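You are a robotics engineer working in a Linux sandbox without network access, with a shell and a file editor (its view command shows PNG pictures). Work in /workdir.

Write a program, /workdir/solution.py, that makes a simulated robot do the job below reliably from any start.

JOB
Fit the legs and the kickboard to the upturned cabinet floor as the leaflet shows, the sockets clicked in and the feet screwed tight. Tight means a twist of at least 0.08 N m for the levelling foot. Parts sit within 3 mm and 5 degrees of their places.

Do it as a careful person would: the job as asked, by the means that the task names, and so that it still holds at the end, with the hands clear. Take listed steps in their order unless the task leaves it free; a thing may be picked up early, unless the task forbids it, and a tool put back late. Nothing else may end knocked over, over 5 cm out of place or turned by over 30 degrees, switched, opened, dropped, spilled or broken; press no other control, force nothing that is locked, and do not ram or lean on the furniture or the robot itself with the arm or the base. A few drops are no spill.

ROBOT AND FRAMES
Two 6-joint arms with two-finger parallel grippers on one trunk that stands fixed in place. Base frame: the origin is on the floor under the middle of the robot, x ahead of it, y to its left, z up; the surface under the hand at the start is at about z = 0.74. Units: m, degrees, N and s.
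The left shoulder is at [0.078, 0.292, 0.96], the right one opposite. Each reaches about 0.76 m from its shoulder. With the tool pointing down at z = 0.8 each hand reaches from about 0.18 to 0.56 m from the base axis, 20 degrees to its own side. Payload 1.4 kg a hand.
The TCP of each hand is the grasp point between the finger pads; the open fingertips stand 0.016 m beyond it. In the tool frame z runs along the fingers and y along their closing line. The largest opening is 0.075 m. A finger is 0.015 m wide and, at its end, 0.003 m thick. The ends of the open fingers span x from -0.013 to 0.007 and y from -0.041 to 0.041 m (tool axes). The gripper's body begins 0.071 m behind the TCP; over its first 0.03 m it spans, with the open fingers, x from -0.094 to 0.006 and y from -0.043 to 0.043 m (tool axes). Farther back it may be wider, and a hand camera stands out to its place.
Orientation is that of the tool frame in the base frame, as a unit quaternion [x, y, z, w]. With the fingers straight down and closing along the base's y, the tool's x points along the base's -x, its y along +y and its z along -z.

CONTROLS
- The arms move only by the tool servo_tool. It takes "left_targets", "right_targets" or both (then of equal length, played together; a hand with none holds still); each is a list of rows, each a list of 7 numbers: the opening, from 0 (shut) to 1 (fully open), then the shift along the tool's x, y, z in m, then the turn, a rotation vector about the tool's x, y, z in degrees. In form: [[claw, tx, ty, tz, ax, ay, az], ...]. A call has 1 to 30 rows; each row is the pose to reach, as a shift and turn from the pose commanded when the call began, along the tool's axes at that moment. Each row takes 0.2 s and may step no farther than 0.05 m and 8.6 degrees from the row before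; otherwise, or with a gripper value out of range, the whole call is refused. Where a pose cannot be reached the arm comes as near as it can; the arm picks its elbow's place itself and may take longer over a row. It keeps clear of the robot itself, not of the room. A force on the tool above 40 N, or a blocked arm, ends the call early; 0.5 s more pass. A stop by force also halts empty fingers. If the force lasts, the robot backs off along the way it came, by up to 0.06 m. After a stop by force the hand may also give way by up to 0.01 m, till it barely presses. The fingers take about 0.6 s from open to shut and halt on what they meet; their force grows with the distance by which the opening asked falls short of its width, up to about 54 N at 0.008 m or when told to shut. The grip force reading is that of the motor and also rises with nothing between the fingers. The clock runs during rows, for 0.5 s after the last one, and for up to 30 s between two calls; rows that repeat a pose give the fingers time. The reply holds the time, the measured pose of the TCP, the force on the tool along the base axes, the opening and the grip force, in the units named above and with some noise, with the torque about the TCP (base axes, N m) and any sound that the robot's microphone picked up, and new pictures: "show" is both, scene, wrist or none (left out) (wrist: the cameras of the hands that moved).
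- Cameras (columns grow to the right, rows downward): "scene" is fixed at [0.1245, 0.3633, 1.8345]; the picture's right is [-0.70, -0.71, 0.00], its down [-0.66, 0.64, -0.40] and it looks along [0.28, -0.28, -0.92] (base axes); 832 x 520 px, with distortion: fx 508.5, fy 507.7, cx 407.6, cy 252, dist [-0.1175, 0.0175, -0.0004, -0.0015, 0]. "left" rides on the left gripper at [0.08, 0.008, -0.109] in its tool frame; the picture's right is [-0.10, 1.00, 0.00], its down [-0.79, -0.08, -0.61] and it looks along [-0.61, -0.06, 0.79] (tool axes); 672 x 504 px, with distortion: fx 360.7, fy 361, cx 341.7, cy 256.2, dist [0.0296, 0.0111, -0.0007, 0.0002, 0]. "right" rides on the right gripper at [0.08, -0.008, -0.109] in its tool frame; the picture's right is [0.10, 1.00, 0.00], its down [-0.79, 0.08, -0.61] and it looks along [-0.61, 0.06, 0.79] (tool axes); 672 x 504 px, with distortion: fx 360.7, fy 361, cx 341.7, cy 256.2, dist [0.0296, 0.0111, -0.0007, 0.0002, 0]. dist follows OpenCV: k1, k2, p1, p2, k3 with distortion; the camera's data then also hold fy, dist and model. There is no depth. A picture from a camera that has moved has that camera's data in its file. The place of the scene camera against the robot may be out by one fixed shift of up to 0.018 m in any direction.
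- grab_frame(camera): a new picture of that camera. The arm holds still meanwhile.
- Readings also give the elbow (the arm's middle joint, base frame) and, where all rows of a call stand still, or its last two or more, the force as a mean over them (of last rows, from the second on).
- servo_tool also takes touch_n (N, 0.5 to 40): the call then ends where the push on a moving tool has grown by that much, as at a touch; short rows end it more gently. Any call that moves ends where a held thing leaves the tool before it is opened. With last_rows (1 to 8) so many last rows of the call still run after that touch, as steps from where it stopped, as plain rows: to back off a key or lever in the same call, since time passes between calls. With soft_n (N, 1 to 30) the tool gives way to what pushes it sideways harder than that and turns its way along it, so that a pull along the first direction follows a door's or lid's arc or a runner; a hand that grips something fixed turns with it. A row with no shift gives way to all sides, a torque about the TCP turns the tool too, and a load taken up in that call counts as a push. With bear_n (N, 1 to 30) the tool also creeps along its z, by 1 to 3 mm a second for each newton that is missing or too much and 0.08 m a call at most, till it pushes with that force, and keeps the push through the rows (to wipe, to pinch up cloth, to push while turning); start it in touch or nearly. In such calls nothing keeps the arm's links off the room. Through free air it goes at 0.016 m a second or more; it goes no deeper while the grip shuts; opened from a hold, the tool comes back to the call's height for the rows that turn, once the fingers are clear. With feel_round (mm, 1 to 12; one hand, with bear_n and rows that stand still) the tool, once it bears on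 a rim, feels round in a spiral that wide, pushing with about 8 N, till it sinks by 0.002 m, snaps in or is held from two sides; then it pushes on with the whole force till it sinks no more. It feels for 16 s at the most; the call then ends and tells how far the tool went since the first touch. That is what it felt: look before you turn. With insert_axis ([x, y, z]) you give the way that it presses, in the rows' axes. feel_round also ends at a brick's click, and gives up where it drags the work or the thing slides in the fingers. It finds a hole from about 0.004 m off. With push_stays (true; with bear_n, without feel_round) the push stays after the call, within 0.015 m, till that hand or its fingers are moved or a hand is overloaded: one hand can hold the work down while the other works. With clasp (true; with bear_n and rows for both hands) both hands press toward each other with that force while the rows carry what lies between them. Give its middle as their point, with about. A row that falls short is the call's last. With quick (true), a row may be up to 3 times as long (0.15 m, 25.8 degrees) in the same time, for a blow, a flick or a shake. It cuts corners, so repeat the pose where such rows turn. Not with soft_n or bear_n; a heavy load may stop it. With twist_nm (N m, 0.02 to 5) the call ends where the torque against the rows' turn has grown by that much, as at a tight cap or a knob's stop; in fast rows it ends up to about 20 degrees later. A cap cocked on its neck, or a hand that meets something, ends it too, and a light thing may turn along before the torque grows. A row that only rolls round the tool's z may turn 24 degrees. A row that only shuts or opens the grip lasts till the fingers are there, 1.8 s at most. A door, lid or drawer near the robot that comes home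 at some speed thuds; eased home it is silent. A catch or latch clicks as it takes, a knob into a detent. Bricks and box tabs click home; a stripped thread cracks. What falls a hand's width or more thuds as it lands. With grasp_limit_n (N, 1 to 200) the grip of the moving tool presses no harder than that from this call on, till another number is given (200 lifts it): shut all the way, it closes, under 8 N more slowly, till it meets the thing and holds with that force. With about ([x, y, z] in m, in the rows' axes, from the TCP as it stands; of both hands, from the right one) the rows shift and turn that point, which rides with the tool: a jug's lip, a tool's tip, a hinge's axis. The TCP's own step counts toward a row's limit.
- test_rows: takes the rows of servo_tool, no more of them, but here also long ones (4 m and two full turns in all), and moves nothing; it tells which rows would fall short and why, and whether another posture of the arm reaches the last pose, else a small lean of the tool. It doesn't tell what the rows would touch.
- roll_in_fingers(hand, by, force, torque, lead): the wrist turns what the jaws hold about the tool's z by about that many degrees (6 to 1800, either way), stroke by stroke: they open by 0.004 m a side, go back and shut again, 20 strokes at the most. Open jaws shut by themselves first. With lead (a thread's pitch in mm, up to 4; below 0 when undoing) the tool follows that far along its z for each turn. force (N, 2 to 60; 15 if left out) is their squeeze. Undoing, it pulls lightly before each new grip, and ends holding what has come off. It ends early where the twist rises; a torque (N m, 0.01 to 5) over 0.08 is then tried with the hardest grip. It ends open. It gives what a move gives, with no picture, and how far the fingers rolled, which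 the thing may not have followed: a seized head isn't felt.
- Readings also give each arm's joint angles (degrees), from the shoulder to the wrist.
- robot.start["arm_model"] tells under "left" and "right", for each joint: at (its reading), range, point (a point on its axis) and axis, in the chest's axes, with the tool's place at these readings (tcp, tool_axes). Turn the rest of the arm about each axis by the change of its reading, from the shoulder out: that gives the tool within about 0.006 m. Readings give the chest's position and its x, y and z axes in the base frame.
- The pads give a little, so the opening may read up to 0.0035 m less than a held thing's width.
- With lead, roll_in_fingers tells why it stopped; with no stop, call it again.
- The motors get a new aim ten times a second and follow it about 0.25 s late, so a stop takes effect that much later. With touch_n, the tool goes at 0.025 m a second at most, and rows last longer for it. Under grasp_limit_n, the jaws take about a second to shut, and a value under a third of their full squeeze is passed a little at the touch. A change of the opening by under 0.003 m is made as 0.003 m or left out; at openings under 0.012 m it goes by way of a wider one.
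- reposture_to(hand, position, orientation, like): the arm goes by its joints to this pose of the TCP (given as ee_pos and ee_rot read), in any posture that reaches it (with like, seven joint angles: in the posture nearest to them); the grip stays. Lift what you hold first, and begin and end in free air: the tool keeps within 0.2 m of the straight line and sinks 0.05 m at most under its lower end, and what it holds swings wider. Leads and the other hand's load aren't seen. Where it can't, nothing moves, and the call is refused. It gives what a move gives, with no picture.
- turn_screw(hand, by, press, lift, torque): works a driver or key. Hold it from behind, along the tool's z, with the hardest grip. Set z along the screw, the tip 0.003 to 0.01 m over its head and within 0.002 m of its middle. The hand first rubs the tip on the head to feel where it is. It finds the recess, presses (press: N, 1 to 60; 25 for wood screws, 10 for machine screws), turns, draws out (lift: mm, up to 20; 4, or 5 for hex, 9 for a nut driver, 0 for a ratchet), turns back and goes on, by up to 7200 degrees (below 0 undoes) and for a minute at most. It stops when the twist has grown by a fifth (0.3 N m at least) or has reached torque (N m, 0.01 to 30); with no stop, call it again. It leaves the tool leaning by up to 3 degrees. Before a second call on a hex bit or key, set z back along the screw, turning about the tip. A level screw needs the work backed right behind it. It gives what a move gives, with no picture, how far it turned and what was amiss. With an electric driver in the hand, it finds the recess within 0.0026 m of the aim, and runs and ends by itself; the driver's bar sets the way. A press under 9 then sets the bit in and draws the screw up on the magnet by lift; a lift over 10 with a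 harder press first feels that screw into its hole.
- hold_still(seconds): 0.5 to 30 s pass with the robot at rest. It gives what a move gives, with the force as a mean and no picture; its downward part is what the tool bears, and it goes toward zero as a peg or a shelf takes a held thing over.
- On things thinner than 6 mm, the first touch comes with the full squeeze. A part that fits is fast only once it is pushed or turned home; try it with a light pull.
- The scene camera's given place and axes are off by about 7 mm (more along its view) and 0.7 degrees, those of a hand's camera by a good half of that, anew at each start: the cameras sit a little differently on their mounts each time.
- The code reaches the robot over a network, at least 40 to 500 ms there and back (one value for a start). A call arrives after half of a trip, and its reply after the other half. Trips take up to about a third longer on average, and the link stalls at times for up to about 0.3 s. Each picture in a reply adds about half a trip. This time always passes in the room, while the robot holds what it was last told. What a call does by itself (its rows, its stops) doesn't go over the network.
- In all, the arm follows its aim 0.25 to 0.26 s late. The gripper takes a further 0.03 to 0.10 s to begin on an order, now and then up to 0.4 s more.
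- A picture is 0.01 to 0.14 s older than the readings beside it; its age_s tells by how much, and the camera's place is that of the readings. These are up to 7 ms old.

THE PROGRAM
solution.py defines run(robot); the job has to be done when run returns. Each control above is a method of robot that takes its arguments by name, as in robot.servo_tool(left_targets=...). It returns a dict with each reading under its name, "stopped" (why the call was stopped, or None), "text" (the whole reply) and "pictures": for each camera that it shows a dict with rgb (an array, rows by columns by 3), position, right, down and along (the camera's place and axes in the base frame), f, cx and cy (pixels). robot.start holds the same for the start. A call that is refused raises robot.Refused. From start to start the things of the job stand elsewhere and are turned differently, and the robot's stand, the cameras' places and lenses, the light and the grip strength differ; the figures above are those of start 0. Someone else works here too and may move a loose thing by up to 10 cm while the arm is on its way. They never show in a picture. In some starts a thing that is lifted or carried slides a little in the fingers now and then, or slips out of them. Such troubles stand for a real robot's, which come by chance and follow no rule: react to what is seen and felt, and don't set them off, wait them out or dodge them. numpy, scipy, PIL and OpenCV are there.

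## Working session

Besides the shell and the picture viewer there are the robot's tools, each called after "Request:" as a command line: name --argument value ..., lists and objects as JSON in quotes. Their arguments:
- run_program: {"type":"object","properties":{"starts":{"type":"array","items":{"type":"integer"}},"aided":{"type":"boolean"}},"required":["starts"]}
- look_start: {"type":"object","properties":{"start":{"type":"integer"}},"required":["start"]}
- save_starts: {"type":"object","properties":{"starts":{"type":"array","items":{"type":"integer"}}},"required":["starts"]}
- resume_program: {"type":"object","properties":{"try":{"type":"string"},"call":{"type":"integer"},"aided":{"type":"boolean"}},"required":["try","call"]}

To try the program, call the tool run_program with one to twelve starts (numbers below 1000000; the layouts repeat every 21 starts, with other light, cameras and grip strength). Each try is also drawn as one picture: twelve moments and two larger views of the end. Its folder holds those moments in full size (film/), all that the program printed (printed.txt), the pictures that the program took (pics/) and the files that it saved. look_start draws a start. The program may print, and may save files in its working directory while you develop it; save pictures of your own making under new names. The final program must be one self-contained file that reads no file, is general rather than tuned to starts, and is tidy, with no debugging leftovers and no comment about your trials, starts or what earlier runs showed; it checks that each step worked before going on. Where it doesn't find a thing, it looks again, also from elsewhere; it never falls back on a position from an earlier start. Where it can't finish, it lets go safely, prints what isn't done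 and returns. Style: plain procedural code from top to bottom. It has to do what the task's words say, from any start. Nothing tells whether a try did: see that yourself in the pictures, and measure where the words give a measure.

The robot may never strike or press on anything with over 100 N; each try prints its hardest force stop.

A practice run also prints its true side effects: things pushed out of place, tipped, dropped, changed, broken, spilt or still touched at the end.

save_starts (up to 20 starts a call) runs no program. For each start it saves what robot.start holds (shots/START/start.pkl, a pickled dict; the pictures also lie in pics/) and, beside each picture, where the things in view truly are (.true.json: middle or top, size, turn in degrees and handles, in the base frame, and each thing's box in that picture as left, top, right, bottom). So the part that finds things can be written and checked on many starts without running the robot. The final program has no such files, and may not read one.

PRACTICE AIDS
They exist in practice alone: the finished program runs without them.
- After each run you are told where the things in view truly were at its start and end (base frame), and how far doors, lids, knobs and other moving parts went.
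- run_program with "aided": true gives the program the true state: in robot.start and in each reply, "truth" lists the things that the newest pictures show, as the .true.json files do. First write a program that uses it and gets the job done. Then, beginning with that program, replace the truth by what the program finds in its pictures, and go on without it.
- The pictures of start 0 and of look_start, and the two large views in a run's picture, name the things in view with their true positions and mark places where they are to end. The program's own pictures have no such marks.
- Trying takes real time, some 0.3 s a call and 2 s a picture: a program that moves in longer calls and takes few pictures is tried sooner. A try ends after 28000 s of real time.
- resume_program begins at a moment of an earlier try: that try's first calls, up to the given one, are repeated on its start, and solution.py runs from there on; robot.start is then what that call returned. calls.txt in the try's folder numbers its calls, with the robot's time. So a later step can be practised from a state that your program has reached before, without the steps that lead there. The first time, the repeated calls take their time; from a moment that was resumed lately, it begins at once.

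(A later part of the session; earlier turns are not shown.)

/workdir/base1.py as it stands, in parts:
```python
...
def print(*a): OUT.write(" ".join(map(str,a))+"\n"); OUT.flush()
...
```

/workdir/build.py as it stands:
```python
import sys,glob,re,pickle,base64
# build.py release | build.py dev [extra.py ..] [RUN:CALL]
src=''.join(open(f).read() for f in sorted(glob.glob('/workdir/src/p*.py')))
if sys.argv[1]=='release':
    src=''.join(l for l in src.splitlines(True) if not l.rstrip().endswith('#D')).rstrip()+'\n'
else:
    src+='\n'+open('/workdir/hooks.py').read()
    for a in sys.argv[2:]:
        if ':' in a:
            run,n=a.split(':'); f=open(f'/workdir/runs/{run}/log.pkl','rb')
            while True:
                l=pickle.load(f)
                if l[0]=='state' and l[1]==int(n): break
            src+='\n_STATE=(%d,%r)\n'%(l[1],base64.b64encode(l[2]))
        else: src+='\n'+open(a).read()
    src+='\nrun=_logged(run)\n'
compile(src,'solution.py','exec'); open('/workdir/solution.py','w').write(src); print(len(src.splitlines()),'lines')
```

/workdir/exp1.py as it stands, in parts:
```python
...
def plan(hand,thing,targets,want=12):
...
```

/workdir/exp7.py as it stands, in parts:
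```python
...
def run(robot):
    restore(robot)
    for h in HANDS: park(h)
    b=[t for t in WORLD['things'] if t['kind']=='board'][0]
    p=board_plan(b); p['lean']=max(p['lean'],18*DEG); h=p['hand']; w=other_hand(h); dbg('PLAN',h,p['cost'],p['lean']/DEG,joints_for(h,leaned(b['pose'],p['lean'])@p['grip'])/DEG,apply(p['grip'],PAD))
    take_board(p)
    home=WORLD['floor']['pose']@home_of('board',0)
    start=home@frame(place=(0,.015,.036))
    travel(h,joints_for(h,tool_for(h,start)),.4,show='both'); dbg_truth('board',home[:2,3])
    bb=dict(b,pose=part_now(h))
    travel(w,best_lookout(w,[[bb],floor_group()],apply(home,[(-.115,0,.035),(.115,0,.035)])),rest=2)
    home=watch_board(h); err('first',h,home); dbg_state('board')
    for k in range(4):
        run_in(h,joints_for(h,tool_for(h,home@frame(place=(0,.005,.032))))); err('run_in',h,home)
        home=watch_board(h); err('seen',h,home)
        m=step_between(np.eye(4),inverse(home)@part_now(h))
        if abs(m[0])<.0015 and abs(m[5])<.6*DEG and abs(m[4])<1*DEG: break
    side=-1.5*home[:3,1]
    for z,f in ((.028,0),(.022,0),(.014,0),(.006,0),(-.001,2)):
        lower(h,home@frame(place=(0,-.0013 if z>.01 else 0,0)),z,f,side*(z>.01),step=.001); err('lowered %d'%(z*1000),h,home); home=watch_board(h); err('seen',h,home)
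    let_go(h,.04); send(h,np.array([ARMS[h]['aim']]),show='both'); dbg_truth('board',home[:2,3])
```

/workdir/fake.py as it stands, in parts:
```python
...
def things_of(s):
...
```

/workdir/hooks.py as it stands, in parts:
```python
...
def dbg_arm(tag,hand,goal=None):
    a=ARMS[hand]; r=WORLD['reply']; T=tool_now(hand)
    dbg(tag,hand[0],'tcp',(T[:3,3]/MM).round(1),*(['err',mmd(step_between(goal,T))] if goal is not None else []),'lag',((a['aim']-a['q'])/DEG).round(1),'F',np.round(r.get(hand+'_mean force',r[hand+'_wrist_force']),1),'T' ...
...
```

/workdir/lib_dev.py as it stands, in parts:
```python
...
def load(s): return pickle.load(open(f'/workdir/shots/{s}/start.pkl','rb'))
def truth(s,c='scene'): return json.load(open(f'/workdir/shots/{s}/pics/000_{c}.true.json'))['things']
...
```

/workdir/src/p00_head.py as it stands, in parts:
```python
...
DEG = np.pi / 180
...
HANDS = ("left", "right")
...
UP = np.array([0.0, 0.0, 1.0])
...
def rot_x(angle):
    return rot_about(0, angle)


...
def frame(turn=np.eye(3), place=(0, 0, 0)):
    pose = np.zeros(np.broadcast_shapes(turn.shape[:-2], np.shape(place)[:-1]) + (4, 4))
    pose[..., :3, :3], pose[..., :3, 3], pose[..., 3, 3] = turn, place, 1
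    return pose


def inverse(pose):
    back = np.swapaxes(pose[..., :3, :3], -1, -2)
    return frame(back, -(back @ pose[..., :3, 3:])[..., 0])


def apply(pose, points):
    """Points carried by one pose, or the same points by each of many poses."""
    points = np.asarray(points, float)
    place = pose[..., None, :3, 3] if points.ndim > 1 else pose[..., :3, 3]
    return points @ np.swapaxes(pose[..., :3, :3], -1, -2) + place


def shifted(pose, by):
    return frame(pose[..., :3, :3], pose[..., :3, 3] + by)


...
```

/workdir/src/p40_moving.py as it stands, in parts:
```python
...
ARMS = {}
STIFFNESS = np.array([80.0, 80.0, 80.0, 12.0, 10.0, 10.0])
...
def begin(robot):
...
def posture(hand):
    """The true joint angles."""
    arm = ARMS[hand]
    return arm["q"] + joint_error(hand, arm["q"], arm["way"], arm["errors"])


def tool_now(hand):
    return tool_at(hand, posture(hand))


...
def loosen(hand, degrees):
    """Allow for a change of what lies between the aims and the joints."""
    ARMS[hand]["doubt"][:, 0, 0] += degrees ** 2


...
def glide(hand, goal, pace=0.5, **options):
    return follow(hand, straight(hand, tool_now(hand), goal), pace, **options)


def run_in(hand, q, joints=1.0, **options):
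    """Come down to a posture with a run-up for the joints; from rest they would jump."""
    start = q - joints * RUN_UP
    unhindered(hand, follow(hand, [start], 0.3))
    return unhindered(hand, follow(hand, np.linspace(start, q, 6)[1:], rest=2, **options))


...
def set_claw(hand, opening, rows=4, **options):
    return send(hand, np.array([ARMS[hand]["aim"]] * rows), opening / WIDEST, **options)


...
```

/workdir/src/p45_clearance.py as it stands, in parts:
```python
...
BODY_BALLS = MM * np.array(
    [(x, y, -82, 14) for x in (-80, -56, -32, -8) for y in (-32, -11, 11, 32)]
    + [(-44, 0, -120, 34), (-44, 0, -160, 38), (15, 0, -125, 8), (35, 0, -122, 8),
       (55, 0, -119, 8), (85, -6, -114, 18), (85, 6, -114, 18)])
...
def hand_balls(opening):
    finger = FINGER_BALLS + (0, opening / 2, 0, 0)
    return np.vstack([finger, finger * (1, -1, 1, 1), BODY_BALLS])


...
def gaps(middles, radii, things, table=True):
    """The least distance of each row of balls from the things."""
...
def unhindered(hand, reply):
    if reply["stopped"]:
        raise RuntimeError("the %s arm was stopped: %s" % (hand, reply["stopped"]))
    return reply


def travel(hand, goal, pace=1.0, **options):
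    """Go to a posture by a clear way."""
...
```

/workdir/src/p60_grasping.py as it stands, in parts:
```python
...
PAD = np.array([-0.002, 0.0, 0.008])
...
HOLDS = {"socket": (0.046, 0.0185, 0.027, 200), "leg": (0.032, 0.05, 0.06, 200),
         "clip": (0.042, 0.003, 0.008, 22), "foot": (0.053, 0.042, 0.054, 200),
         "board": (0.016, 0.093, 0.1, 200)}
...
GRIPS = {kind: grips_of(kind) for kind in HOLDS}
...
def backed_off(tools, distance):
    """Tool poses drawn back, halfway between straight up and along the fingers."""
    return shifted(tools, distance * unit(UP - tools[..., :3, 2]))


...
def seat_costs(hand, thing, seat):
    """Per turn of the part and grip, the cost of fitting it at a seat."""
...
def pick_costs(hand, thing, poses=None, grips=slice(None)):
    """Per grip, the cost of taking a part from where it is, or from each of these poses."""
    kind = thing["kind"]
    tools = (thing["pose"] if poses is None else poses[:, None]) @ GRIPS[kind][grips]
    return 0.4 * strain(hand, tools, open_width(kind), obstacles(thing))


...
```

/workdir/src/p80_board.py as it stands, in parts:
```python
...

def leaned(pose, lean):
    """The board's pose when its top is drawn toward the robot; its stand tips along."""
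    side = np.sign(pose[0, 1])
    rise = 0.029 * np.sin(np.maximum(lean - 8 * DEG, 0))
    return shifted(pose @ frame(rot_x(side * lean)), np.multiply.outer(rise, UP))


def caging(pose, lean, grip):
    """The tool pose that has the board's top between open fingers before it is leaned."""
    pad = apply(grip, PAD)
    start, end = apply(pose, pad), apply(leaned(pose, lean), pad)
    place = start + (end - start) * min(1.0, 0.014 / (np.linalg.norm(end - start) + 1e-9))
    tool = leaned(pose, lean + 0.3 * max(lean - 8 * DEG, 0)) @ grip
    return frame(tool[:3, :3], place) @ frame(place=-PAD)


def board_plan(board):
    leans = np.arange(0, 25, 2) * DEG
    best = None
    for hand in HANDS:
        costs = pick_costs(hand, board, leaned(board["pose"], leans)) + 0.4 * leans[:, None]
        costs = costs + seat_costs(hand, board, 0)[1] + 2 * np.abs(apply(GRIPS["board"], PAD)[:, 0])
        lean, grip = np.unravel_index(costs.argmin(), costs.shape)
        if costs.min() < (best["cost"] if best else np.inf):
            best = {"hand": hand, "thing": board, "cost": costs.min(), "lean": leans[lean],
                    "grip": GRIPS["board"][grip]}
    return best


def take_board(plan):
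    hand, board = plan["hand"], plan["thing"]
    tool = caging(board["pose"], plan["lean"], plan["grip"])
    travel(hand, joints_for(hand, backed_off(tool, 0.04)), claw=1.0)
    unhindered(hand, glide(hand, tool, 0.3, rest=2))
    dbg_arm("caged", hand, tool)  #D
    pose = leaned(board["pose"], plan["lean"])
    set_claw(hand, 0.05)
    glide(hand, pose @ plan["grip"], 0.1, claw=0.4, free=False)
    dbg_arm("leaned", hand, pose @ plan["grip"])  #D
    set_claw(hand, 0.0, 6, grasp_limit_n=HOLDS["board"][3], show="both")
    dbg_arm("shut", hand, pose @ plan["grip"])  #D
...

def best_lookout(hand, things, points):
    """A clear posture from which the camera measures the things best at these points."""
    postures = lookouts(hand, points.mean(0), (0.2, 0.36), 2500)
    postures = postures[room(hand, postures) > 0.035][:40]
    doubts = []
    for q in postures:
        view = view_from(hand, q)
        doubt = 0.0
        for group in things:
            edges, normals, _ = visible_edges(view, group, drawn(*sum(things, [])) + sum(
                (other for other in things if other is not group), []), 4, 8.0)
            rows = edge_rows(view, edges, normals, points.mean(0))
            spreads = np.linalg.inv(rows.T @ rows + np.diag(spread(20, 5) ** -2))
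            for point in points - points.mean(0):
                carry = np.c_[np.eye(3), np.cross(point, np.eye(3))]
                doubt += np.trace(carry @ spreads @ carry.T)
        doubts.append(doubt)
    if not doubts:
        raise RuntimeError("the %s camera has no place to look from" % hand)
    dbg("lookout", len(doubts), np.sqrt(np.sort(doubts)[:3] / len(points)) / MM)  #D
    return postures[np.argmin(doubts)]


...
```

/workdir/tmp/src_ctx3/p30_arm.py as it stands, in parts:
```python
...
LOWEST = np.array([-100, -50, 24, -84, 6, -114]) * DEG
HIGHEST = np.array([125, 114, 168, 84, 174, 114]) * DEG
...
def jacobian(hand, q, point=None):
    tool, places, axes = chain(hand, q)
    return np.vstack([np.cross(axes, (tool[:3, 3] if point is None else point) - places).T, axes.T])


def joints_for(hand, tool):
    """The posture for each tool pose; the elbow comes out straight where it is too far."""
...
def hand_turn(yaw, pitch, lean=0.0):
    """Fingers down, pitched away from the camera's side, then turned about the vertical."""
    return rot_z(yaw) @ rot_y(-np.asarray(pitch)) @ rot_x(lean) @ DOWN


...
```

View /workdir/tmp/a.png

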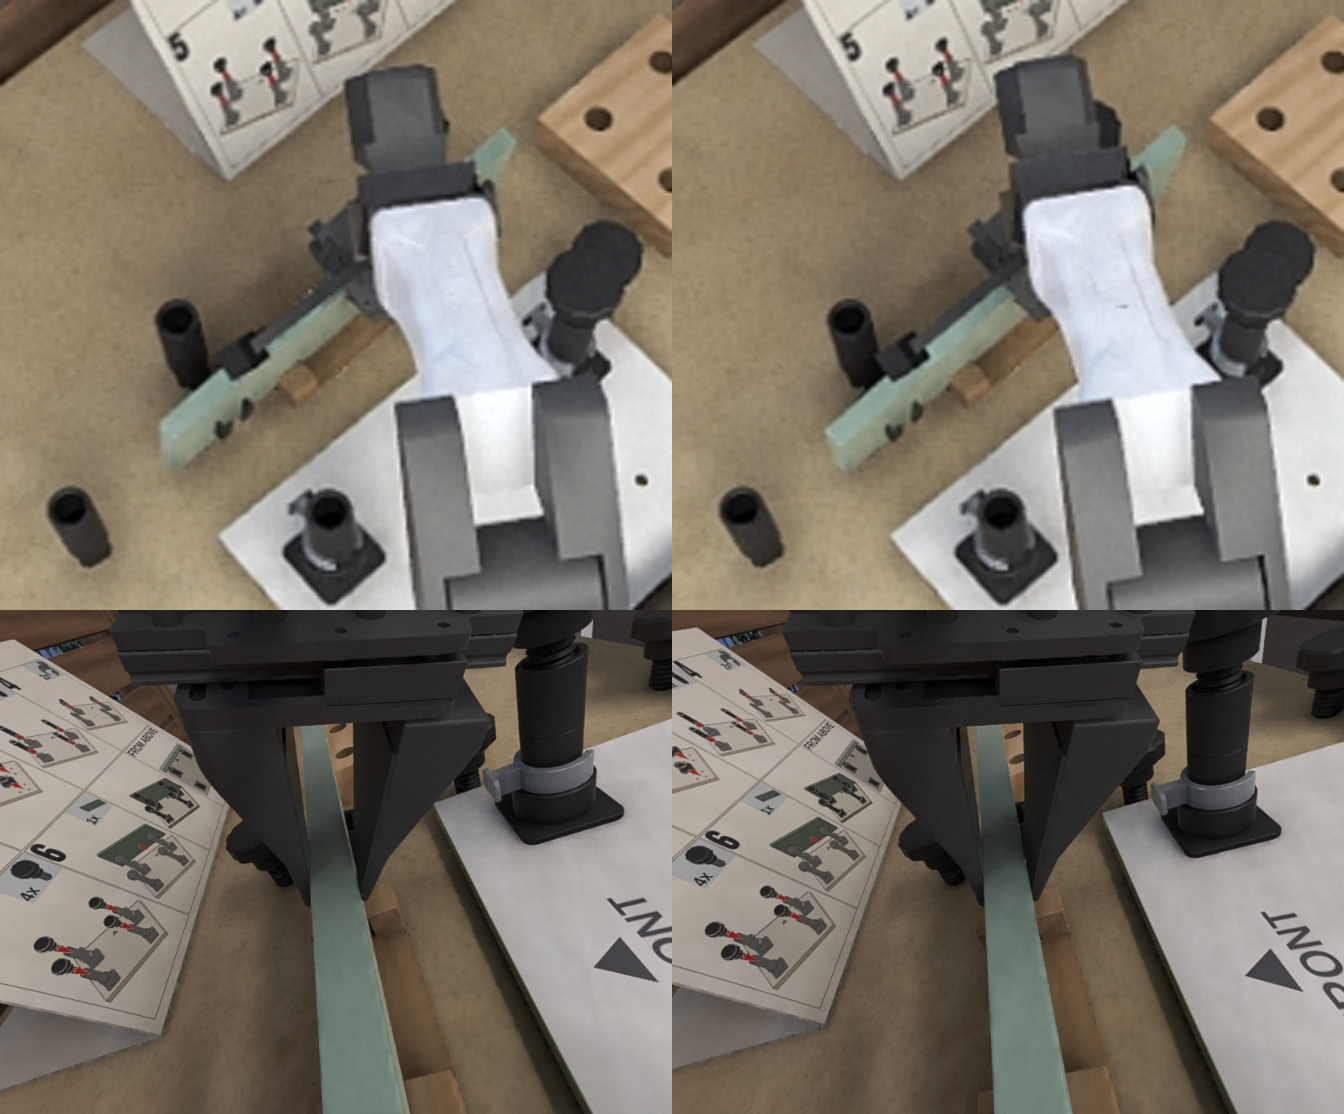

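```bash
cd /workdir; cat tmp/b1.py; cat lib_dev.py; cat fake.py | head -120
```

```text
import sys; sys.path.insert(0,'/workdir')
from dev import *
from fake import things_of
class R: pass
al,yaw,tilt=(a.ravel() for a in np.meshgrid(np.arange(-.08,.081,.01),(0,180),np.arange(-66,81,3)))
G=frame(hand_turn(yaw*DEG,tilt*DEG),np.c_[al,0*al,0*al+.102])@frame(place=(.002,0,-.008))
gap=gaps(apply(G,BODY_BALLS[:,:3]),BODY_BALLS[:,3],[{'kind':'board','pose':np.eye(4)}],False)
k=gap>.003; G,al,yaw,tilt=G[k],al[k],yaw[k],tilt[k]
for a in np.unique(al): print('%d:%d..%d'%(a*1000,tilt[(al==a)&(yaw==0)].min(),tilt[(al==a)&(yaw==0)].max()),end=' ')
print()
for s in range(21):
    r=R(); r.start=load(s); begin(r)
    th=things_of(s); fl=[t for t in th if t['kind']=='floor'][0]; b=[t for t in th if t['kind']=='board'][0]
    fit=[fl]+[{'kind':k,'pose':fl['pose']@home_of(k,i)} for k in ('socket','leg','foot') for i in range(4)]
    home=fl['pose']@frame(place=(0,.1,0))
    out=[]
    for h in HANDS:
        def ok(P,lean,e=36):
            P=P@frame(rot_x(lean*DEG))
            T=P@G; q=joints_for(h,T); q2=joints_for(h,shifted(T,.035*UP))
            return (leeway(q)>0)&(leeway(q2)>0)&(hand_gaps(T,.04,fit)>.003)&(own_room(h,q,.04)>0)&(q2[:,2]>e*DEG)&(q[:,2]>e*DEG),q2
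        for lh in (0,3):
            c,qc=ok(home,lh)
            if not c.any(): out.append('       -            '); continue
            k=np.nonzero(c)[0]; j=k[np.argmin(np.abs(tilt[k])*.3+500*np.abs(al[k])+2*np.maximum(45-qc[k,2]/DEG,0))]
            need=next((l for l in range(0,40,2) if ok(b['pose'],l)[0][j]),-1)
            out.append('t%3d s%3d e%2d lean%3d'%(tilt[j],al[j]*1000,qc[j,2]/DEG,need))
    print('%2d x%d'%(s,b['pose'][0,3]*1000),' | '.join(out))
import pickle, json, numpy as np, cv2
def load(s): return pickle.load(open(f'/workdir/shots/{s}/start.pkl','rb'))
def truth(s,c='scene'): return json.load(open(f'/workdir/shots/{s}/pics/000_{c}.true.json'))['things']
def save(n,im): cv2.imwrite(f'/workdir/tmp/{n}.png',im[...,::-1] if im.ndim==3 else im)
def grid(ims,w):
    ims=list(ims)
    while len(ims)%w: ims.append(np.zeros_like(ims[0]))
    return np.vstack([np.hstack(ims[i:i+w]) for i in range(0,len(ims),w)])
"""Kinematic stand-in for the robot, for logic tests: python3 fake.py START [START..] runs solution.py"""
import sys, os, runpy, pickle, numpy as np, cv2
sys.path.insert(0,'/workdir')
import dev as D
from dev import *
from lib_dev import load, truth
KINDS={'cabinet leg':'leg','leg socket':'socket','levelling foot':'foot','plinth clip':'clip','cabinet floor':'floor','green kickboard':'board'}
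NAMES={v:k for k,v in KINDS.items()}
def things_of(s):
    out=[]
    for t in truth(s):
        k=KINDS[t['name']]; T=frame(rot_z(t['yaw']*DEG),[*t['centre'][:2],t['foot_top_z'][0]])
        if k=='floor': T[2,3]=.756
        if k=='board': T=T@frame(place=(0,.0045,0))
        if k=='clip': T=T@frame(place=(0,-.0115,0))
        out.append({'kind':k,'pose':T})
    return out
class Refused(Exception): pass
class Fake:
    Refused=Refused
    def __init__(s,n):
        s.r0=load(n); s.things=things_of(n); s.rng=np.random.default_rng(n); s.clock=0.; s.turned={}; s.heard=None
        s.q={h:read_joints(h,s.r0) for h in HANDS}; s.cmd={h:tool_at(h,s.q[h]) for h in HANDS}
        s.off={h:s.rng.normal(0,1.*DEG,6) for h in HANDS}; s.open={h:.075 for h in HANDS}; s.held={h:None for h in HANDS}
        s.X={h:inverse(s.cmd[h])@picture_pose(s.r0['pictures'][h]) for h in HANDS}; s.way={h:np.zeros(6) for h in HANDS}
        s.start=s.reply(['scene','left','right'])
    def true(s,h): return tool_at(h,s.q[h]+s.off[h]+joint_error(h,s.q[h],s.way[h],ERRORS))
    def pic(s,c):
        p=dict(s.r0['pictures'][c]); p['dist']=np.zeros(5); own=[]
        if c=='scene': T=picture_pose(p)
        else:
            R=tool_at(c,s.q[c])@s.X[c]; T=s.true(c)@s.X[c]; p.update(position=R[:3,3],right=R[:3,0],down=R[:3,1],along=R[:3,2]); own=hand_things(s.true(c),s.open[c])
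        H,W=p['rgb'].shape[:2]; v=make_view(p,T,1); im=np.zeros((2*H,2*W,3),np.uint8); im[:]=COLOURS[TOP]*190
        fl=[t for t in s.things if t['kind']=='floor'][0]; items=[]
        for t in floor_things(fl['pose'])+[t for t in s.things if t is not fl]+own:
            for pc in SHAPES.get(t['kind'],[]):
                P=apply(inverse(T)@t['pose'],pc['points'])
                if P[:,2].max()<.02: continue
                if P[:,2].min()<.02:
                    E=apply(inverse(T)@t['pose'],pc['edges']); E=E[(E[:,0,2]-.02)*(E[:,1,2]-.02)<0]
                    P=np.vstack([P[P[:,2]>=.02],E[:,0]+(E[:,1]-E[:,0])*((.02-E[:,0,2])/(E[:,1,2]-E[:,0,2]))[:,None]])
                d=np.linalg.norm(apply(t['pose'],pc['middle'])-T[:3,3])
                if t['kind'] in('floor','holes'): d={RIM:30,WHITE:20,HOLE:10}[pc['material']]
                if t['kind']=='board' and pc['material']==BLACK: d=np.linalg.norm(apply(t['pose'],(0,0,.057))-T[:3,3])+(1e-4 if apply(inverse(t['pose']),T[:3,3])[1]>0 else -1e-4)
                items.append((d,to_pixels(v,P[:,:2]/P[:,2:]),pc['material']))
        for d,U,m in sorted(items,key=lambda a:-a[0]):
            cv2.fillConvexPoly(im,cv2.convexHull(np.round(np.clip(U*2+.5,-2e4,2e4)*16).astype(np.int32)),(COLOURS[m]*190).tolist(),8,4)
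        p['rgb']=cv2.GaussianBlur(cv2.resize(im,(W,H),interpolation=cv2.INTER_AREA),(0,0),.7); return p
    def reply(s,cams=()):
        r={'stopped':None,'text':'','clock':s.clock,'pictures':{c:s.pic(c) for c in cams}}
        if s.heard: r['heard']=s.heard; s.heard=None
        for h in HANDS:
            T=tool_at(h,s.q[h]); r.update({h+'_ee_pos':T[:3,3].round(4),h+'_ee_rot':Rotation.from_matrix(T[:3,:3]).as_quat().round(3),h+'_joint angles':np.insert(s.q[h]/DEG,2,0).round(1),h+'_opening':s.open[h],h+'_grasp_force':50. if s.held[h] else 0.,h+'_wrist_force':[0,0,0],h+'_mean force':[0,0,0],h+'_wrist_torque':[0,0,0]})
        r['truth']=[{'name':NAMES[t['kind']],'centre':apply(t['pose'],{'clip':(0,.0115,0),'board':(0,-.0045,0)}.get(t['kind'],(0,0,0))).round(3).tolist(),'foot_top_z':[round(t['pose'][2,3],3),0],'yaw':round(yaw_of(t['pose'])/DEG),'tilt':round(tilt_of(t['pose'])/DEG)} for t in s.things if t['kind'] in NAMES]
        return r
    def grab_frame(s,camera): return {'pictures':{camera:s.pic(camera)}}
    def hold_still(s,seconds): s.clock+=seconds; return s.reply()
    def goto(s,h,T):
        c=joints_for(h,T); s.cmd[h]=T
        if np.abs(tool_at(h,c)-T).max()>1e-4 or leeway(c)<-6.5*DEG: print('FAKE out of reach',h,c/DEG)
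        old=s.q[h]; s.q[h]=np.clip(s.q[h],c-FRICTION,c+FRICTION); s.way[h]=np.tanh(3*(c-s.q[h])/FRICTION)
        if s.held[h]:
            t=s.held[h][0]; was=t['pose']; P=s.true(h)@s.held[h][1]; fl=[t for t in s.things if t['kind']=='floor'][0]['pose']; loc=apply(inverse(fl),was[:3,3])
            low=.756 if abs(loc[0])<.17 and abs(loc[1])<.12 else .74
            if t['kind'] in FITS and np.linalg.norm(SEATS[:,:2]-loc[:2],axis=1).min()<.004: low=.756+FITS[t['kind']][0]+(max(0,.016-s.turned.get(id(t),0)*.004/2/np.pi) if t['kind']=='foot' else 0)
            if P[2,3]<low-1e-4 and was[2,2]>.9:
                if t['kind']=='foot' and low>.8:
                    d=-wrap(yaw_of(P)-yaw_of(was)); d=min(d,4*2*np.pi-s.turned.get(id(t),0)); s.turned[id(t)]=s.turned.get(id(t),0)+d; was=frame(rot_z(-d)@was[:3,:3],was[:3,3])
                if t['kind']=='socket' and low<.75 and low>.741 and not t.get('snapped') and P[2,3]<low-.01: t['snapped']=True; s.heard='snap'
                P=frame(was[:3,:3],(*was[:2,3],low)); q=joints_for(h,P@inverse(s.held[h][1])); s.q[h]=q-s.off[h]-joint_error(h,q-s.off[h],s.way[h],ERRORS)
            t['pose']=s.true(h)@s.held[h][1]
    def reposture_to(s,hand,position,orientation): s.goto(hand,frame(Rotation.from_quat(orientation).as_matrix(),position)); return s.reply()
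    def servo_tool(s,show=None,**k):
        moved=[]
        for h in HANDS:
            rows=k.get(h+'_targets')
            if not rows: continue
            moved.append(h); C=s.cmd[h]; last=C; assert 1<=len(rows)<=30
            for row in rows:
                T=C@frame(turn_of(np.array(row[4:])*DEG),row[1:4]); d=step_between(last,T); last=T
                if np.linalg.norm(d[:3])>.05 or np.linalg.norm(d[3:])>8.6*DEG: raise Refused('step %s'%d)
                s.goto(h,T); s.clock+=.2; w=row[0]*.075
                if s.held[h] and w>s.open[h]: s.held[h]=None
                if not s.held[h]:
                    if w<s.open[h]:
                        for t in s.things:
                            wd={'socket':.045,'leg':.032,'clip':.04,'foot':.054,'board':.016}.get(t['kind'])
                            if wd and w<wd<s.open[h] and distance_to(t,apply(s.true(h),[(0,0,.01)]))[0]<0.001: s.held[h]=(t,inverse(s.true(h))@t['pose']); w=wd
                    s.open[h]=w
        s.clock+=.7
        return s.reply({'wrist':moved,'scene':['scene'],'both':moved+['scene']}.get(show,[]))
if __name__=='__main__':
    for n in map(int,sys.argv[1:]):
        d=f'/workdir/tmp/fake{n}'; os.system(f'rm -rf {d}; mkdir -p {d}'); os.chdir(d)
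        runpy.run_path('/workdir/solution.py')['run'](Fake(n))
```

```bash
cd /workdir; python3 -c "
from lib_dev import *
for s in range(21):
    t=truth(s)
    f=[x for x in t if x['name']=='cabinet floor'][0]; b=[x for x in t if x['name']=='green kickboard']
    print(s,'floor',f['centre'][:2],f['yaw'],'board',[(x['centre'],x['yaw'],x['tilt']) for x in b])
"
```

```text
0 floor [0.317, 0.049] -93.0 board [([0.509, 0.03, 0.803], -90.0, 0)]
1 floor [0.381, 0.108] -94.0 board [([0.559, 0.13, 0.803], -90.0, 0)]
2 floor [0.419, 0.135] -83.0 board [([0.609, 0.13, 0.803], -90.0, 0)]
3 floor [0.43, 0.08] -90.0 board [([0.609, 0.08, 0.803], -90.0, 0)]
4 floor [0.434, 0.091] 91.0 board [([0.609, 0.08, 0.803], -90.0, 0)]
5 floor [0.38, 0.08] -90.0 board [([0.559, 0.08, 0.803], -90.0, 0)]
6 floor [0.425, 0.086] -82.0 board [([0.609, 0.13, 0.803], -90.0, 0)]
7 floor [0.461, 0.073] -88.0 board [([0.659, 0.08, 0.803], -90.0, 0)]
8 floor [0.345, 0.077] -88.0 board [([0.509, 0.08, 0.803], -90.0, 0)]
9 floor [0.38, 0.18] -90.0 board [([0.559, 0.18, 0.803], -90.0, 0)]
10 floor [0.385, 0.131] -94.0 board [([0.559, 0.13, 0.803], -90.0, 0)]
11 floor [0.339, -0.006] -88.0 board [([0.509, 0.03, 0.803], -90.0, 0)]
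12 floor [0.377, 0.032] -91.0 board [([0.559, 0.03, 0.803], -90.0, 0)]
13 floor [0.431, 0.104] -88.0 board [([0.609, 0.08, 0.803], -90.0, 0)]
14 floor [0.364, -0.006] -91.0 board [([0.559, 0.03, 0.803], -90.0, 0)]
15 floor [0.38, -0.02] -90.0 board [([0.559, -0.02, 0.803], -90.0, 0)]
16 floor [0.372, 0.029] -93.0 board [([0.559, 0.03, 0.803], -90.0, 0)]
17 floor [0.439, -0.021] -96.0 board [([0.609, -0.02, 0.803], -90.0, 0)]
18 floor [0.397, 0.132] -91.0 board [([0.559, 0.13, 0.803], -90.0, 0)]
19 floor [0.414, 0.028] -91.0 board [([0.609, 0.03, 0.803], -90.0, 0)]
20 floor [0.432, 0.029] 84.0 board [([0.609, 0.03, 0.803], -90.0, 0)]
```

```bash
cd /workdir; cat > tmp/b2.py <<'E'
import sys; sys.path.insert(0,'/workdir')
from dev import *
from fake import things_of
class R: pass
al,yaw,tilt,hh=(a.ravel() for a in np.meshgrid(np.arange(-.16,.161,.01),(0,180),np.arange(-90,91,3),(.104,.09,.07)))
G=frame(hand_turn(yaw*DEG,tilt*DEG),np.c_[al,0*al,hh])@frame(place=-PAD)
gap=gaps(apply(G,BODY_BALLS[:,:3]),BODY_BALLS[:,3],[{'kind':'board','pose':np.eye(4)}],False)
k=gap>.003; G,al,yaw,tilt,hh=G[k],al[k],yaw[k],tilt[k],hh[k]
for s in (1,15,2,3,4,17,19,7):
    r=R(); r.start=load(s); begin(r)
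    th=things_of(s); b=[t for t in th if t['kind']=='board'][0]
    for h in HANDS:
      out=[]
      for lean in (0,6):
        P=b['pose']@frame(place=(0,0,.012))@frame(rot_x(lean*DEG))@frame(place=(0,0,-.012))
        T=P@G; q=joints_for(h,T); q2=joints_for(h,shifted(T,.028*UP))
        lw=lambda q: np.delete(np.minimum(q-LOWEST,HIGHEST-q),2,-1).min(-1)
        ok=(lw(q)>0)&(lw(q2)>0)&(gaps(apply(T,hand_balls(.04)[:,:3]),hand_balls(.04)[:,3],[])>.003)
        e=np.minimum(q[:,2],q2[:,2])/DEG
        for smax in (.001,.03,.06,.1,.2):
            k=np.nonzero(ok&(np.abs(al)<=smax+1e-6))[0]
            if not len(k): out.append('-'); continue
            j=k[np.argmax(e[k])]; out.append('e%2d s%4d t%3d'%(e[j],al[j]*1000,tilt[j]) if e[j]>14 else '-')
        out.append('||')
      print(s,h[0],(b['pose'][:2,3]*1000).round(),' | '.join(out))
E
python3 tmp/b2.py; python3 -c "
from lib_dev import *
print(load(0)['arm_model']['left'])" | cut -c1-1500
```

```text
1 l [564. 130.] e46 s   0 t-33 | e46 s  10 t-33 | e48 s -49 t 48 | e48 s -49 t 48 | e48 s -49 t 48 | || | e65 s   0 t-33 | e65 s  10 t-33 | e66 s -49 t 48 | e66 s -49 t 48 | e66 s -49 t 48 | ||
1 r [564. 130.] - | - | e63 s  60 t 75 | e77 s 100 t 87 | e83 s 160 t 87 | || | - | - | e73 s  60 t 75 | e83 s 100 t 87 | e89 s 160 t 87 | ||
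15 l [564. -20.] - | e35 s -29 t-33 | e70 s -59 t 75 | e84 s -99 t 87 | e84 s -99 t 87 | || | e43 s   0 t 42 | e57 s -29 t-33 | e80 s -59 t 75 | e90 s -99 t 87 | e90 s -99 t 87 | ||
15 r [564. -20.] e37 s   0 t-33 | e42 s  30 t-33 | e66 s  60 t 75 | e66 s  60 t 75 | e66 s  60 t 75 | || | e59 s   0 t-33 | e62 s  30 t-33 | e78 s  60 t 75 | e78 s  60 t 75 | e78 s  60 t 75 | ||
2 l [613. 130.] - | - | - | - | - | || | e24 s   0 t-33 | e24 s  10 t-33 | e27 s -49 t 48 | e27 s -49 t 48 | e27 s -49 t 48 | ||
2 r [613. 130.] - | - | e18 s  60 t 75 | e53 s 100 t 87 | e61 s 160 t 90 | || | - | - | e45 s  60 t 75 | e62 s 100 t 87 | e68 s 160 t 87 | ||
3 l [613.  80.] - | - | - | - | - | || | e19 s   0 t-33 | e24 s -29 t-33 | e36 s -49 t 66 | e36 s -49 t 66 | e36 s -49 t 66 | ||
3 r [613.  80.] - | - | e36 s  60 t 75 | e60 s 100 t 87 | e63 s 140 t 90 | || | - | - | e53 s  60 t 75 | e68 s 100 t 87 | e70 s 140 t 90 | ||
4 l [613.  80.] - | - | - | - | - | || | e19 s   0 t-33 | e24 s -29 t-33 | e36 s -49 t 66 | e36 s -49 t 66 | e36 s -49 t 66 | ||
4 r [613.  80.] - | - | e36 s  60 t 75 | e60 s 100 t 87 | e63 s 140 t 90 | || | - | - | e53 s  60 t 75 | e68 s 100 t 87 | e70 s 140 t 90 | ||
17 l [613. -20.] - | - | e37 s -59 t 75 | e52 s -99 t 84 | e52 s -99 t 84 | || | - | - | e55 s -59 t 75 | e69 s -99 t 87 | e69 s -99 t 87 | ||
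17 r [613. -20.] - | - | e25 s  60 t 75 | e25 s  60 t 75 | e25 s  60 t 75 | || | - | - | e51 s  60 t 75 | e51 s  60 t 75 | e51 s  60 t 75 | ||
19 l [613.  30.] - | - | - | - | - | || | - | - | e49 s -59 t 75 | e49 s -59 t 75 | e49 s -59 t 75 | ||
19 r [613.  30.] - | - | e38 s  60 t 75 | e62 s 100 t 87 | e62 s 100 t 87 | || | - | - | e56 s  60 t 75 | e69 s 100 t 87 | e69 s 100 t 87 | ||
7 l [664.  80.] - | - | - | - | - | || | - | - | - | - | - | ||
7 r [664.  80.] - | - | - | - | - | || | - | - | - | e33 s 100 t 87 | e38 s 140 t 90 | ||
{'at': [24.12, 3.93, 0.0, 96.6, 78.83, 88.97, 23.82], 'range': [[-148.0, 173.0], [-88.0, 118.0], [0.0, 0.0], [2.0, 175.0], [-88.0, 88.0], [2.0, 178.0], [-118.0, 118.0]], 'point': [[0.06, 0.3, -0.0409], [0.0782, 0.2918, 0.0], [0.0782, 0.2918, 0.0], [0.0948, 0.2844, 0.2634], [0.3246, 0.1815, 0.2776], [0.3614, 0.1651, 0.2041], [0.3255, 0.1805, 0.1683]], 'axis': [[0.0, 0.0, -1.0], [0.4086, 0.9127, 0.0], [0.0, 0.0, 0.0], [0.4086, 0.9127, 0.0], [0.4086, 0.9127, 0.0], [0.9127, -0.4086, 0.0112], [-0.0028, 0.021, 0.9998]], 'slides': [False, False, False, False, False, False, False], 'tcp': [0.2819, 0.1779, 0.0372], 'tool_axes': [[-1.0, 0.0053, -0.0029], [0.0054, 0.9998, -0.021], [0.0028, -0.021, -0.9998]]}
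```

```bash
cd /workdir; cat exp6.py; cat fitpic.py sheet.py; python3 - <<'E'
import re
s=open('src/p80_board.py').read()
a=s.index('def leaned'); b=s.index('def best_lookout')
s=s[:a]+'''def leaned(pose, lean):
    """The board's pose when its top is drawn toward the robot, within the play of its stand."""
    pivot = frame(place=0.012 * UP)
    return pose @ pivot @ frame(rot_x(np.sign(pose[0, 1]) * lean)) @ inverse(pivot)


def board_plan(board):
    leans = np.arange(0, 7, 2) * DEG
    best = None
    for hand in HANDS:
        costs = pick_costs(hand, board, leaned(board["pose"], leans)) + 0.4 * leans[:, None]
        costs = costs + seat_costs(hand, board, 0)[1] + 2 * np.abs(apply(GRIPS["board"], PAD)[:, 0])
        lean, grip = np.unravel_index(costs.argmin(), costs.shape)
        if costs.min() < (best["cost"] if best else np.inf):
            best = {"hand": hand, "thing": board, "cost": costs.min(), "lean": leans[lean],
                    "grip": GRIPS["board"][grip]}
    return best


def take_board(plan):
    hand, board = plan["hand"], plan["thing"]
    pose = leaned(board["pose"], plan["lean"])
    tool = pose @ plan["grip"]
    travel(hand, joints_for(hand, backed_off(tool, 0.04)), claw=0.6)
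    run_in(hand, joints_for(hand, tool))
    dbg_arm("caged", hand, tool)  #D
    set_claw(hand, 0.0, 6, grasp_limit_n=HOLDS["board"][3], show="both")
    dbg_arm("shut", hand, tool)  #D
    if abs(ARMS[hand]["opening"] + 0.001 - HOLDS["board"][0]) > 0.004:
        raise RuntimeError("the fingers missed the board")
    grip = inverse(plan["grip"])
    ARMS[hand]["held"] = {"thing": board, "grip": grip}
    loosen(hand, 1.0)
    weight = jacobian(hand, posture(hand), apply(pose, 0.057 * UP))[:3].T @ (4 * UP)
    ARMS[hand]["drag"][:, 0] += weight / STIFFNESS
    goal = shifted(tool_now(hand), 0.045 * UP)
    unhindered(hand, glide(hand, goal, 0.15, show="both", rest=3))
    dbg_arm("lifted", hand, goal)  #D


'''+s[b:]
open('src/p80_board.py','w').write(s)
s=open('exp7.py').read().replace("p['lean']=max(p['lean'],18*DEG); ","p['lean']=max(p['lean'],6*DEG); ")
open('exp7.py','w').write(s)
E
python3 build.py dev exp7.py 022_start0:197
```

```text
def run(robot):
    restore(robot)
    h='right'; t=fitted('foot',3); home=t['pose'].copy(); z=.0113; n=0
    for k in range(12):
        top=over(home,z+.055)[:3,3]
        b=np.arctan2(*(top-SHOULDER[h])[1::-1]); turns=hand_turn(b+np.arange(66,-67,-6)*DEG,20*DEG)
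        tools=frame(turns,top)@frame(place=-PAD)
        if not k: dbg('stroke',joints_for(h,tools[[0,-1]])/DEG,strain(h,tools,.075,obstacles(t,fitted('leg',3)),.012))
        set_claw(h,.075,grasp_limit_n=15)
        if not k: glide(h,tools[len(tools)//2])
        r=follow(h,joints_for(h,tools[::-1] if k else tools[len(tools)//2::-1]),rest=2,show='wrist')
        dbg_truth('foot',home[:2,3]); dbg_truth('clip',home[:2,3])
        tr=[x for x in r['truth'] if 'foot' in x['name'] and x['foot_top_z'][0]>.8]; z=tr[0]['foot_top_z'][0]-.8267
        set_claw(h,0,6)
        r=follow(h,joints_for(h,tools),free=False,rest=2,twist_nm=.15); dbg_arm('turned',h,tools[-1])
        if r['stopped']:
            n+=1
            if z<.0015: break
    dbg_state('tight')
    r=set_claw(h,0,4,show='wrist'); dbg_truth('foot',home[:2,3]); dbg_truth('leg',home[:2,3])
    set_claw(h,0,6,grasp_limit_n=200)
    T=tool_now(h)
    for a in (1,2,3,4,6,8,10,12,15,18,22):
        G=frame(rot_z(-a*DEG),top)@frame(place=-top)@T
        r=follow(h,joints_for(h,G),free=False,rest=3,show='wrist'); dbg_arm('twist %d'%a,h,G); dbg_truth('foot',home[:2,3])
    set_claw(h,.075,show='wrist'); dbg_truth('foot',home[:2,3])
import sys; sys.path.insert(0,'/workdir')
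from dev import *
# fitpic.py RUN:call[:tag] ...  -> tmp/a.png  whole pictures with the last fit of that call drawn
ims=[]
for a in sys.argv[1:]:
    run,n,*tag=a.split(':'); run='runs/'+run
    l=[l for l in readlog(run) if l[0]=='fit' and l[1]==int(n) and (not tag or l[2]==tag[0])][-1]
    v=full_view(run,l[3][0]); ch=l[6]['pose']@inverse(l[4][0]['pose']); placed=[{'kind':t['kind'],'pose':ch@t['pose']} for t in l[4]]
    im=np.ascontiguousarray(draw(v,placed,l[5],1.2,False)[::-1,::-1]); cv2.putText(im,a+' %.2f'%l[6]['share'],(3,14),0,.5,(255,255,0),1); ims.append(im)
save('a',grid(ims,min(2,len(ims))))
import sys,glob,cv2,numpy as np
# sheet.py RUN pattern [cols] [size]
fs=sorted(sum([glob.glob(f'/workdir/{sys.argv[1]}/fits/*{p}*') for p in sys.argv[2].split(',')],[])); w=int(sys.argv[3]) if len(sys.argv)>3 else 5; z=int(sys.argv[4]) if len(sys.argv)>4 else 300
ims=[cv2.resize(cv2.imread(f),(z,z),interpolation=cv2.INTER_AREA) for f in fs]
while len(ims)%w: ims.append(ims[0]*0)
cv2.imwrite('/workdir/tmp/a.png',np.vstack([np.hstack(ims[i:i+w]) for i in range(0,len(ims),w)])); print(len(fs))
1737 lines
```

Request:
resume_program --try "022_start0" --call 197 --aided true

```text
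start 0: the program ran to its end; ended at 513 s after 43 calls; force stops 0; side effects: lg kick is still touched; picture: runs/026_start0/film.png
truly, at the start (base frame, m): cabinet floor middle [0.317, 0.049, 0.748], turned -93.0 degrees; cabinet leg middle [0.508, 0.284, 0.787], turned 170.0 degrees; cabinet leg middle [0.565, 0.135, 0.787], turned 162.0 degrees; cabinet leg middle [0.429, 0.325, 0.787], turned -28.0 degrees; cabinet leg middle [0.339, 0.521, 0.787], turned -50.0 degrees; plinth clip middle [0.285, -0.186, 0.748], turned -20.0 degrees; plinth clip middle [0.561, -0.202, 0.748], turned -12.0 degrees; green kickboard middle [0.509, 0.03, 0.803], turned -90.0 degrees; leg socket middle [0.214, 0.35, 0.759], turned 32.0 degrees; levelling foot middle [0.574, -0.118, 0.772], turned 23.0 degrees; leg socket middle [0.28, 0.447, 0.759], turned 91.0 degrees; levelling foot middle [0.342, -0.32, 0.772], turned -163.0 degrees; leg socket middle [0.348, 0.312, 0.759], turned 150.0 degrees; levelling foot middle [0.206, -0.189, 0.772], turned 159.0 degrees; leg socket middle [0.45, 0.465, 0.759], turned 35.0 degrees; levelling foot middle [0.393, -0.145, 0.772], turned -37.0 degrees
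truly, at the end (base frame, m): cabinet floor middle [0.317, 0.049, 0.748], turned -93.0 degrees; cabinet leg middle [0.508, 0.284, 0.787], turned 170.0 degrees; cabinet leg middle [0.565, 0.135, 0.787], turned 162.0 degrees; cabinet leg middle [0.365, -0.068, 0.809], turned -93.0 degrees; cabinet leg middle [0.378, 0.163, 0.81], turned -93.0 degrees; plinth clip middle [0.389, 0.163, 0.793], turned -89.0 degrees; plinth clip middle [0.375, -0.068, 0.794], turned -91.0 degrees; green kickboard middle [0.419, 0.05, 0.824], turned -93.0 degrees; leg socket middle [0.214, 0.35, 0.759], turned 32.0 degrees; levelling foot middle [0.574, -0.118, 0.772], turned 23.0 degrees; leg socket middle [0.28, 0.447, 0.759], turned 91.0 degrees; levelling foot middle [0.368, -0.068, 0.871], turned -124.0 degrees; leg socket middle [0.363, -0.068, 0.765], turned 87.0 degrees; levelling foot middle [0.206, -0.189, 0.772], turned 159.0 degrees; leg socket middle [0.375, 0.161, 0.766], turned -3.0 degrees; levelling foot middle [0.392, -0.146, 0.772], turned -37.0 degrees
```

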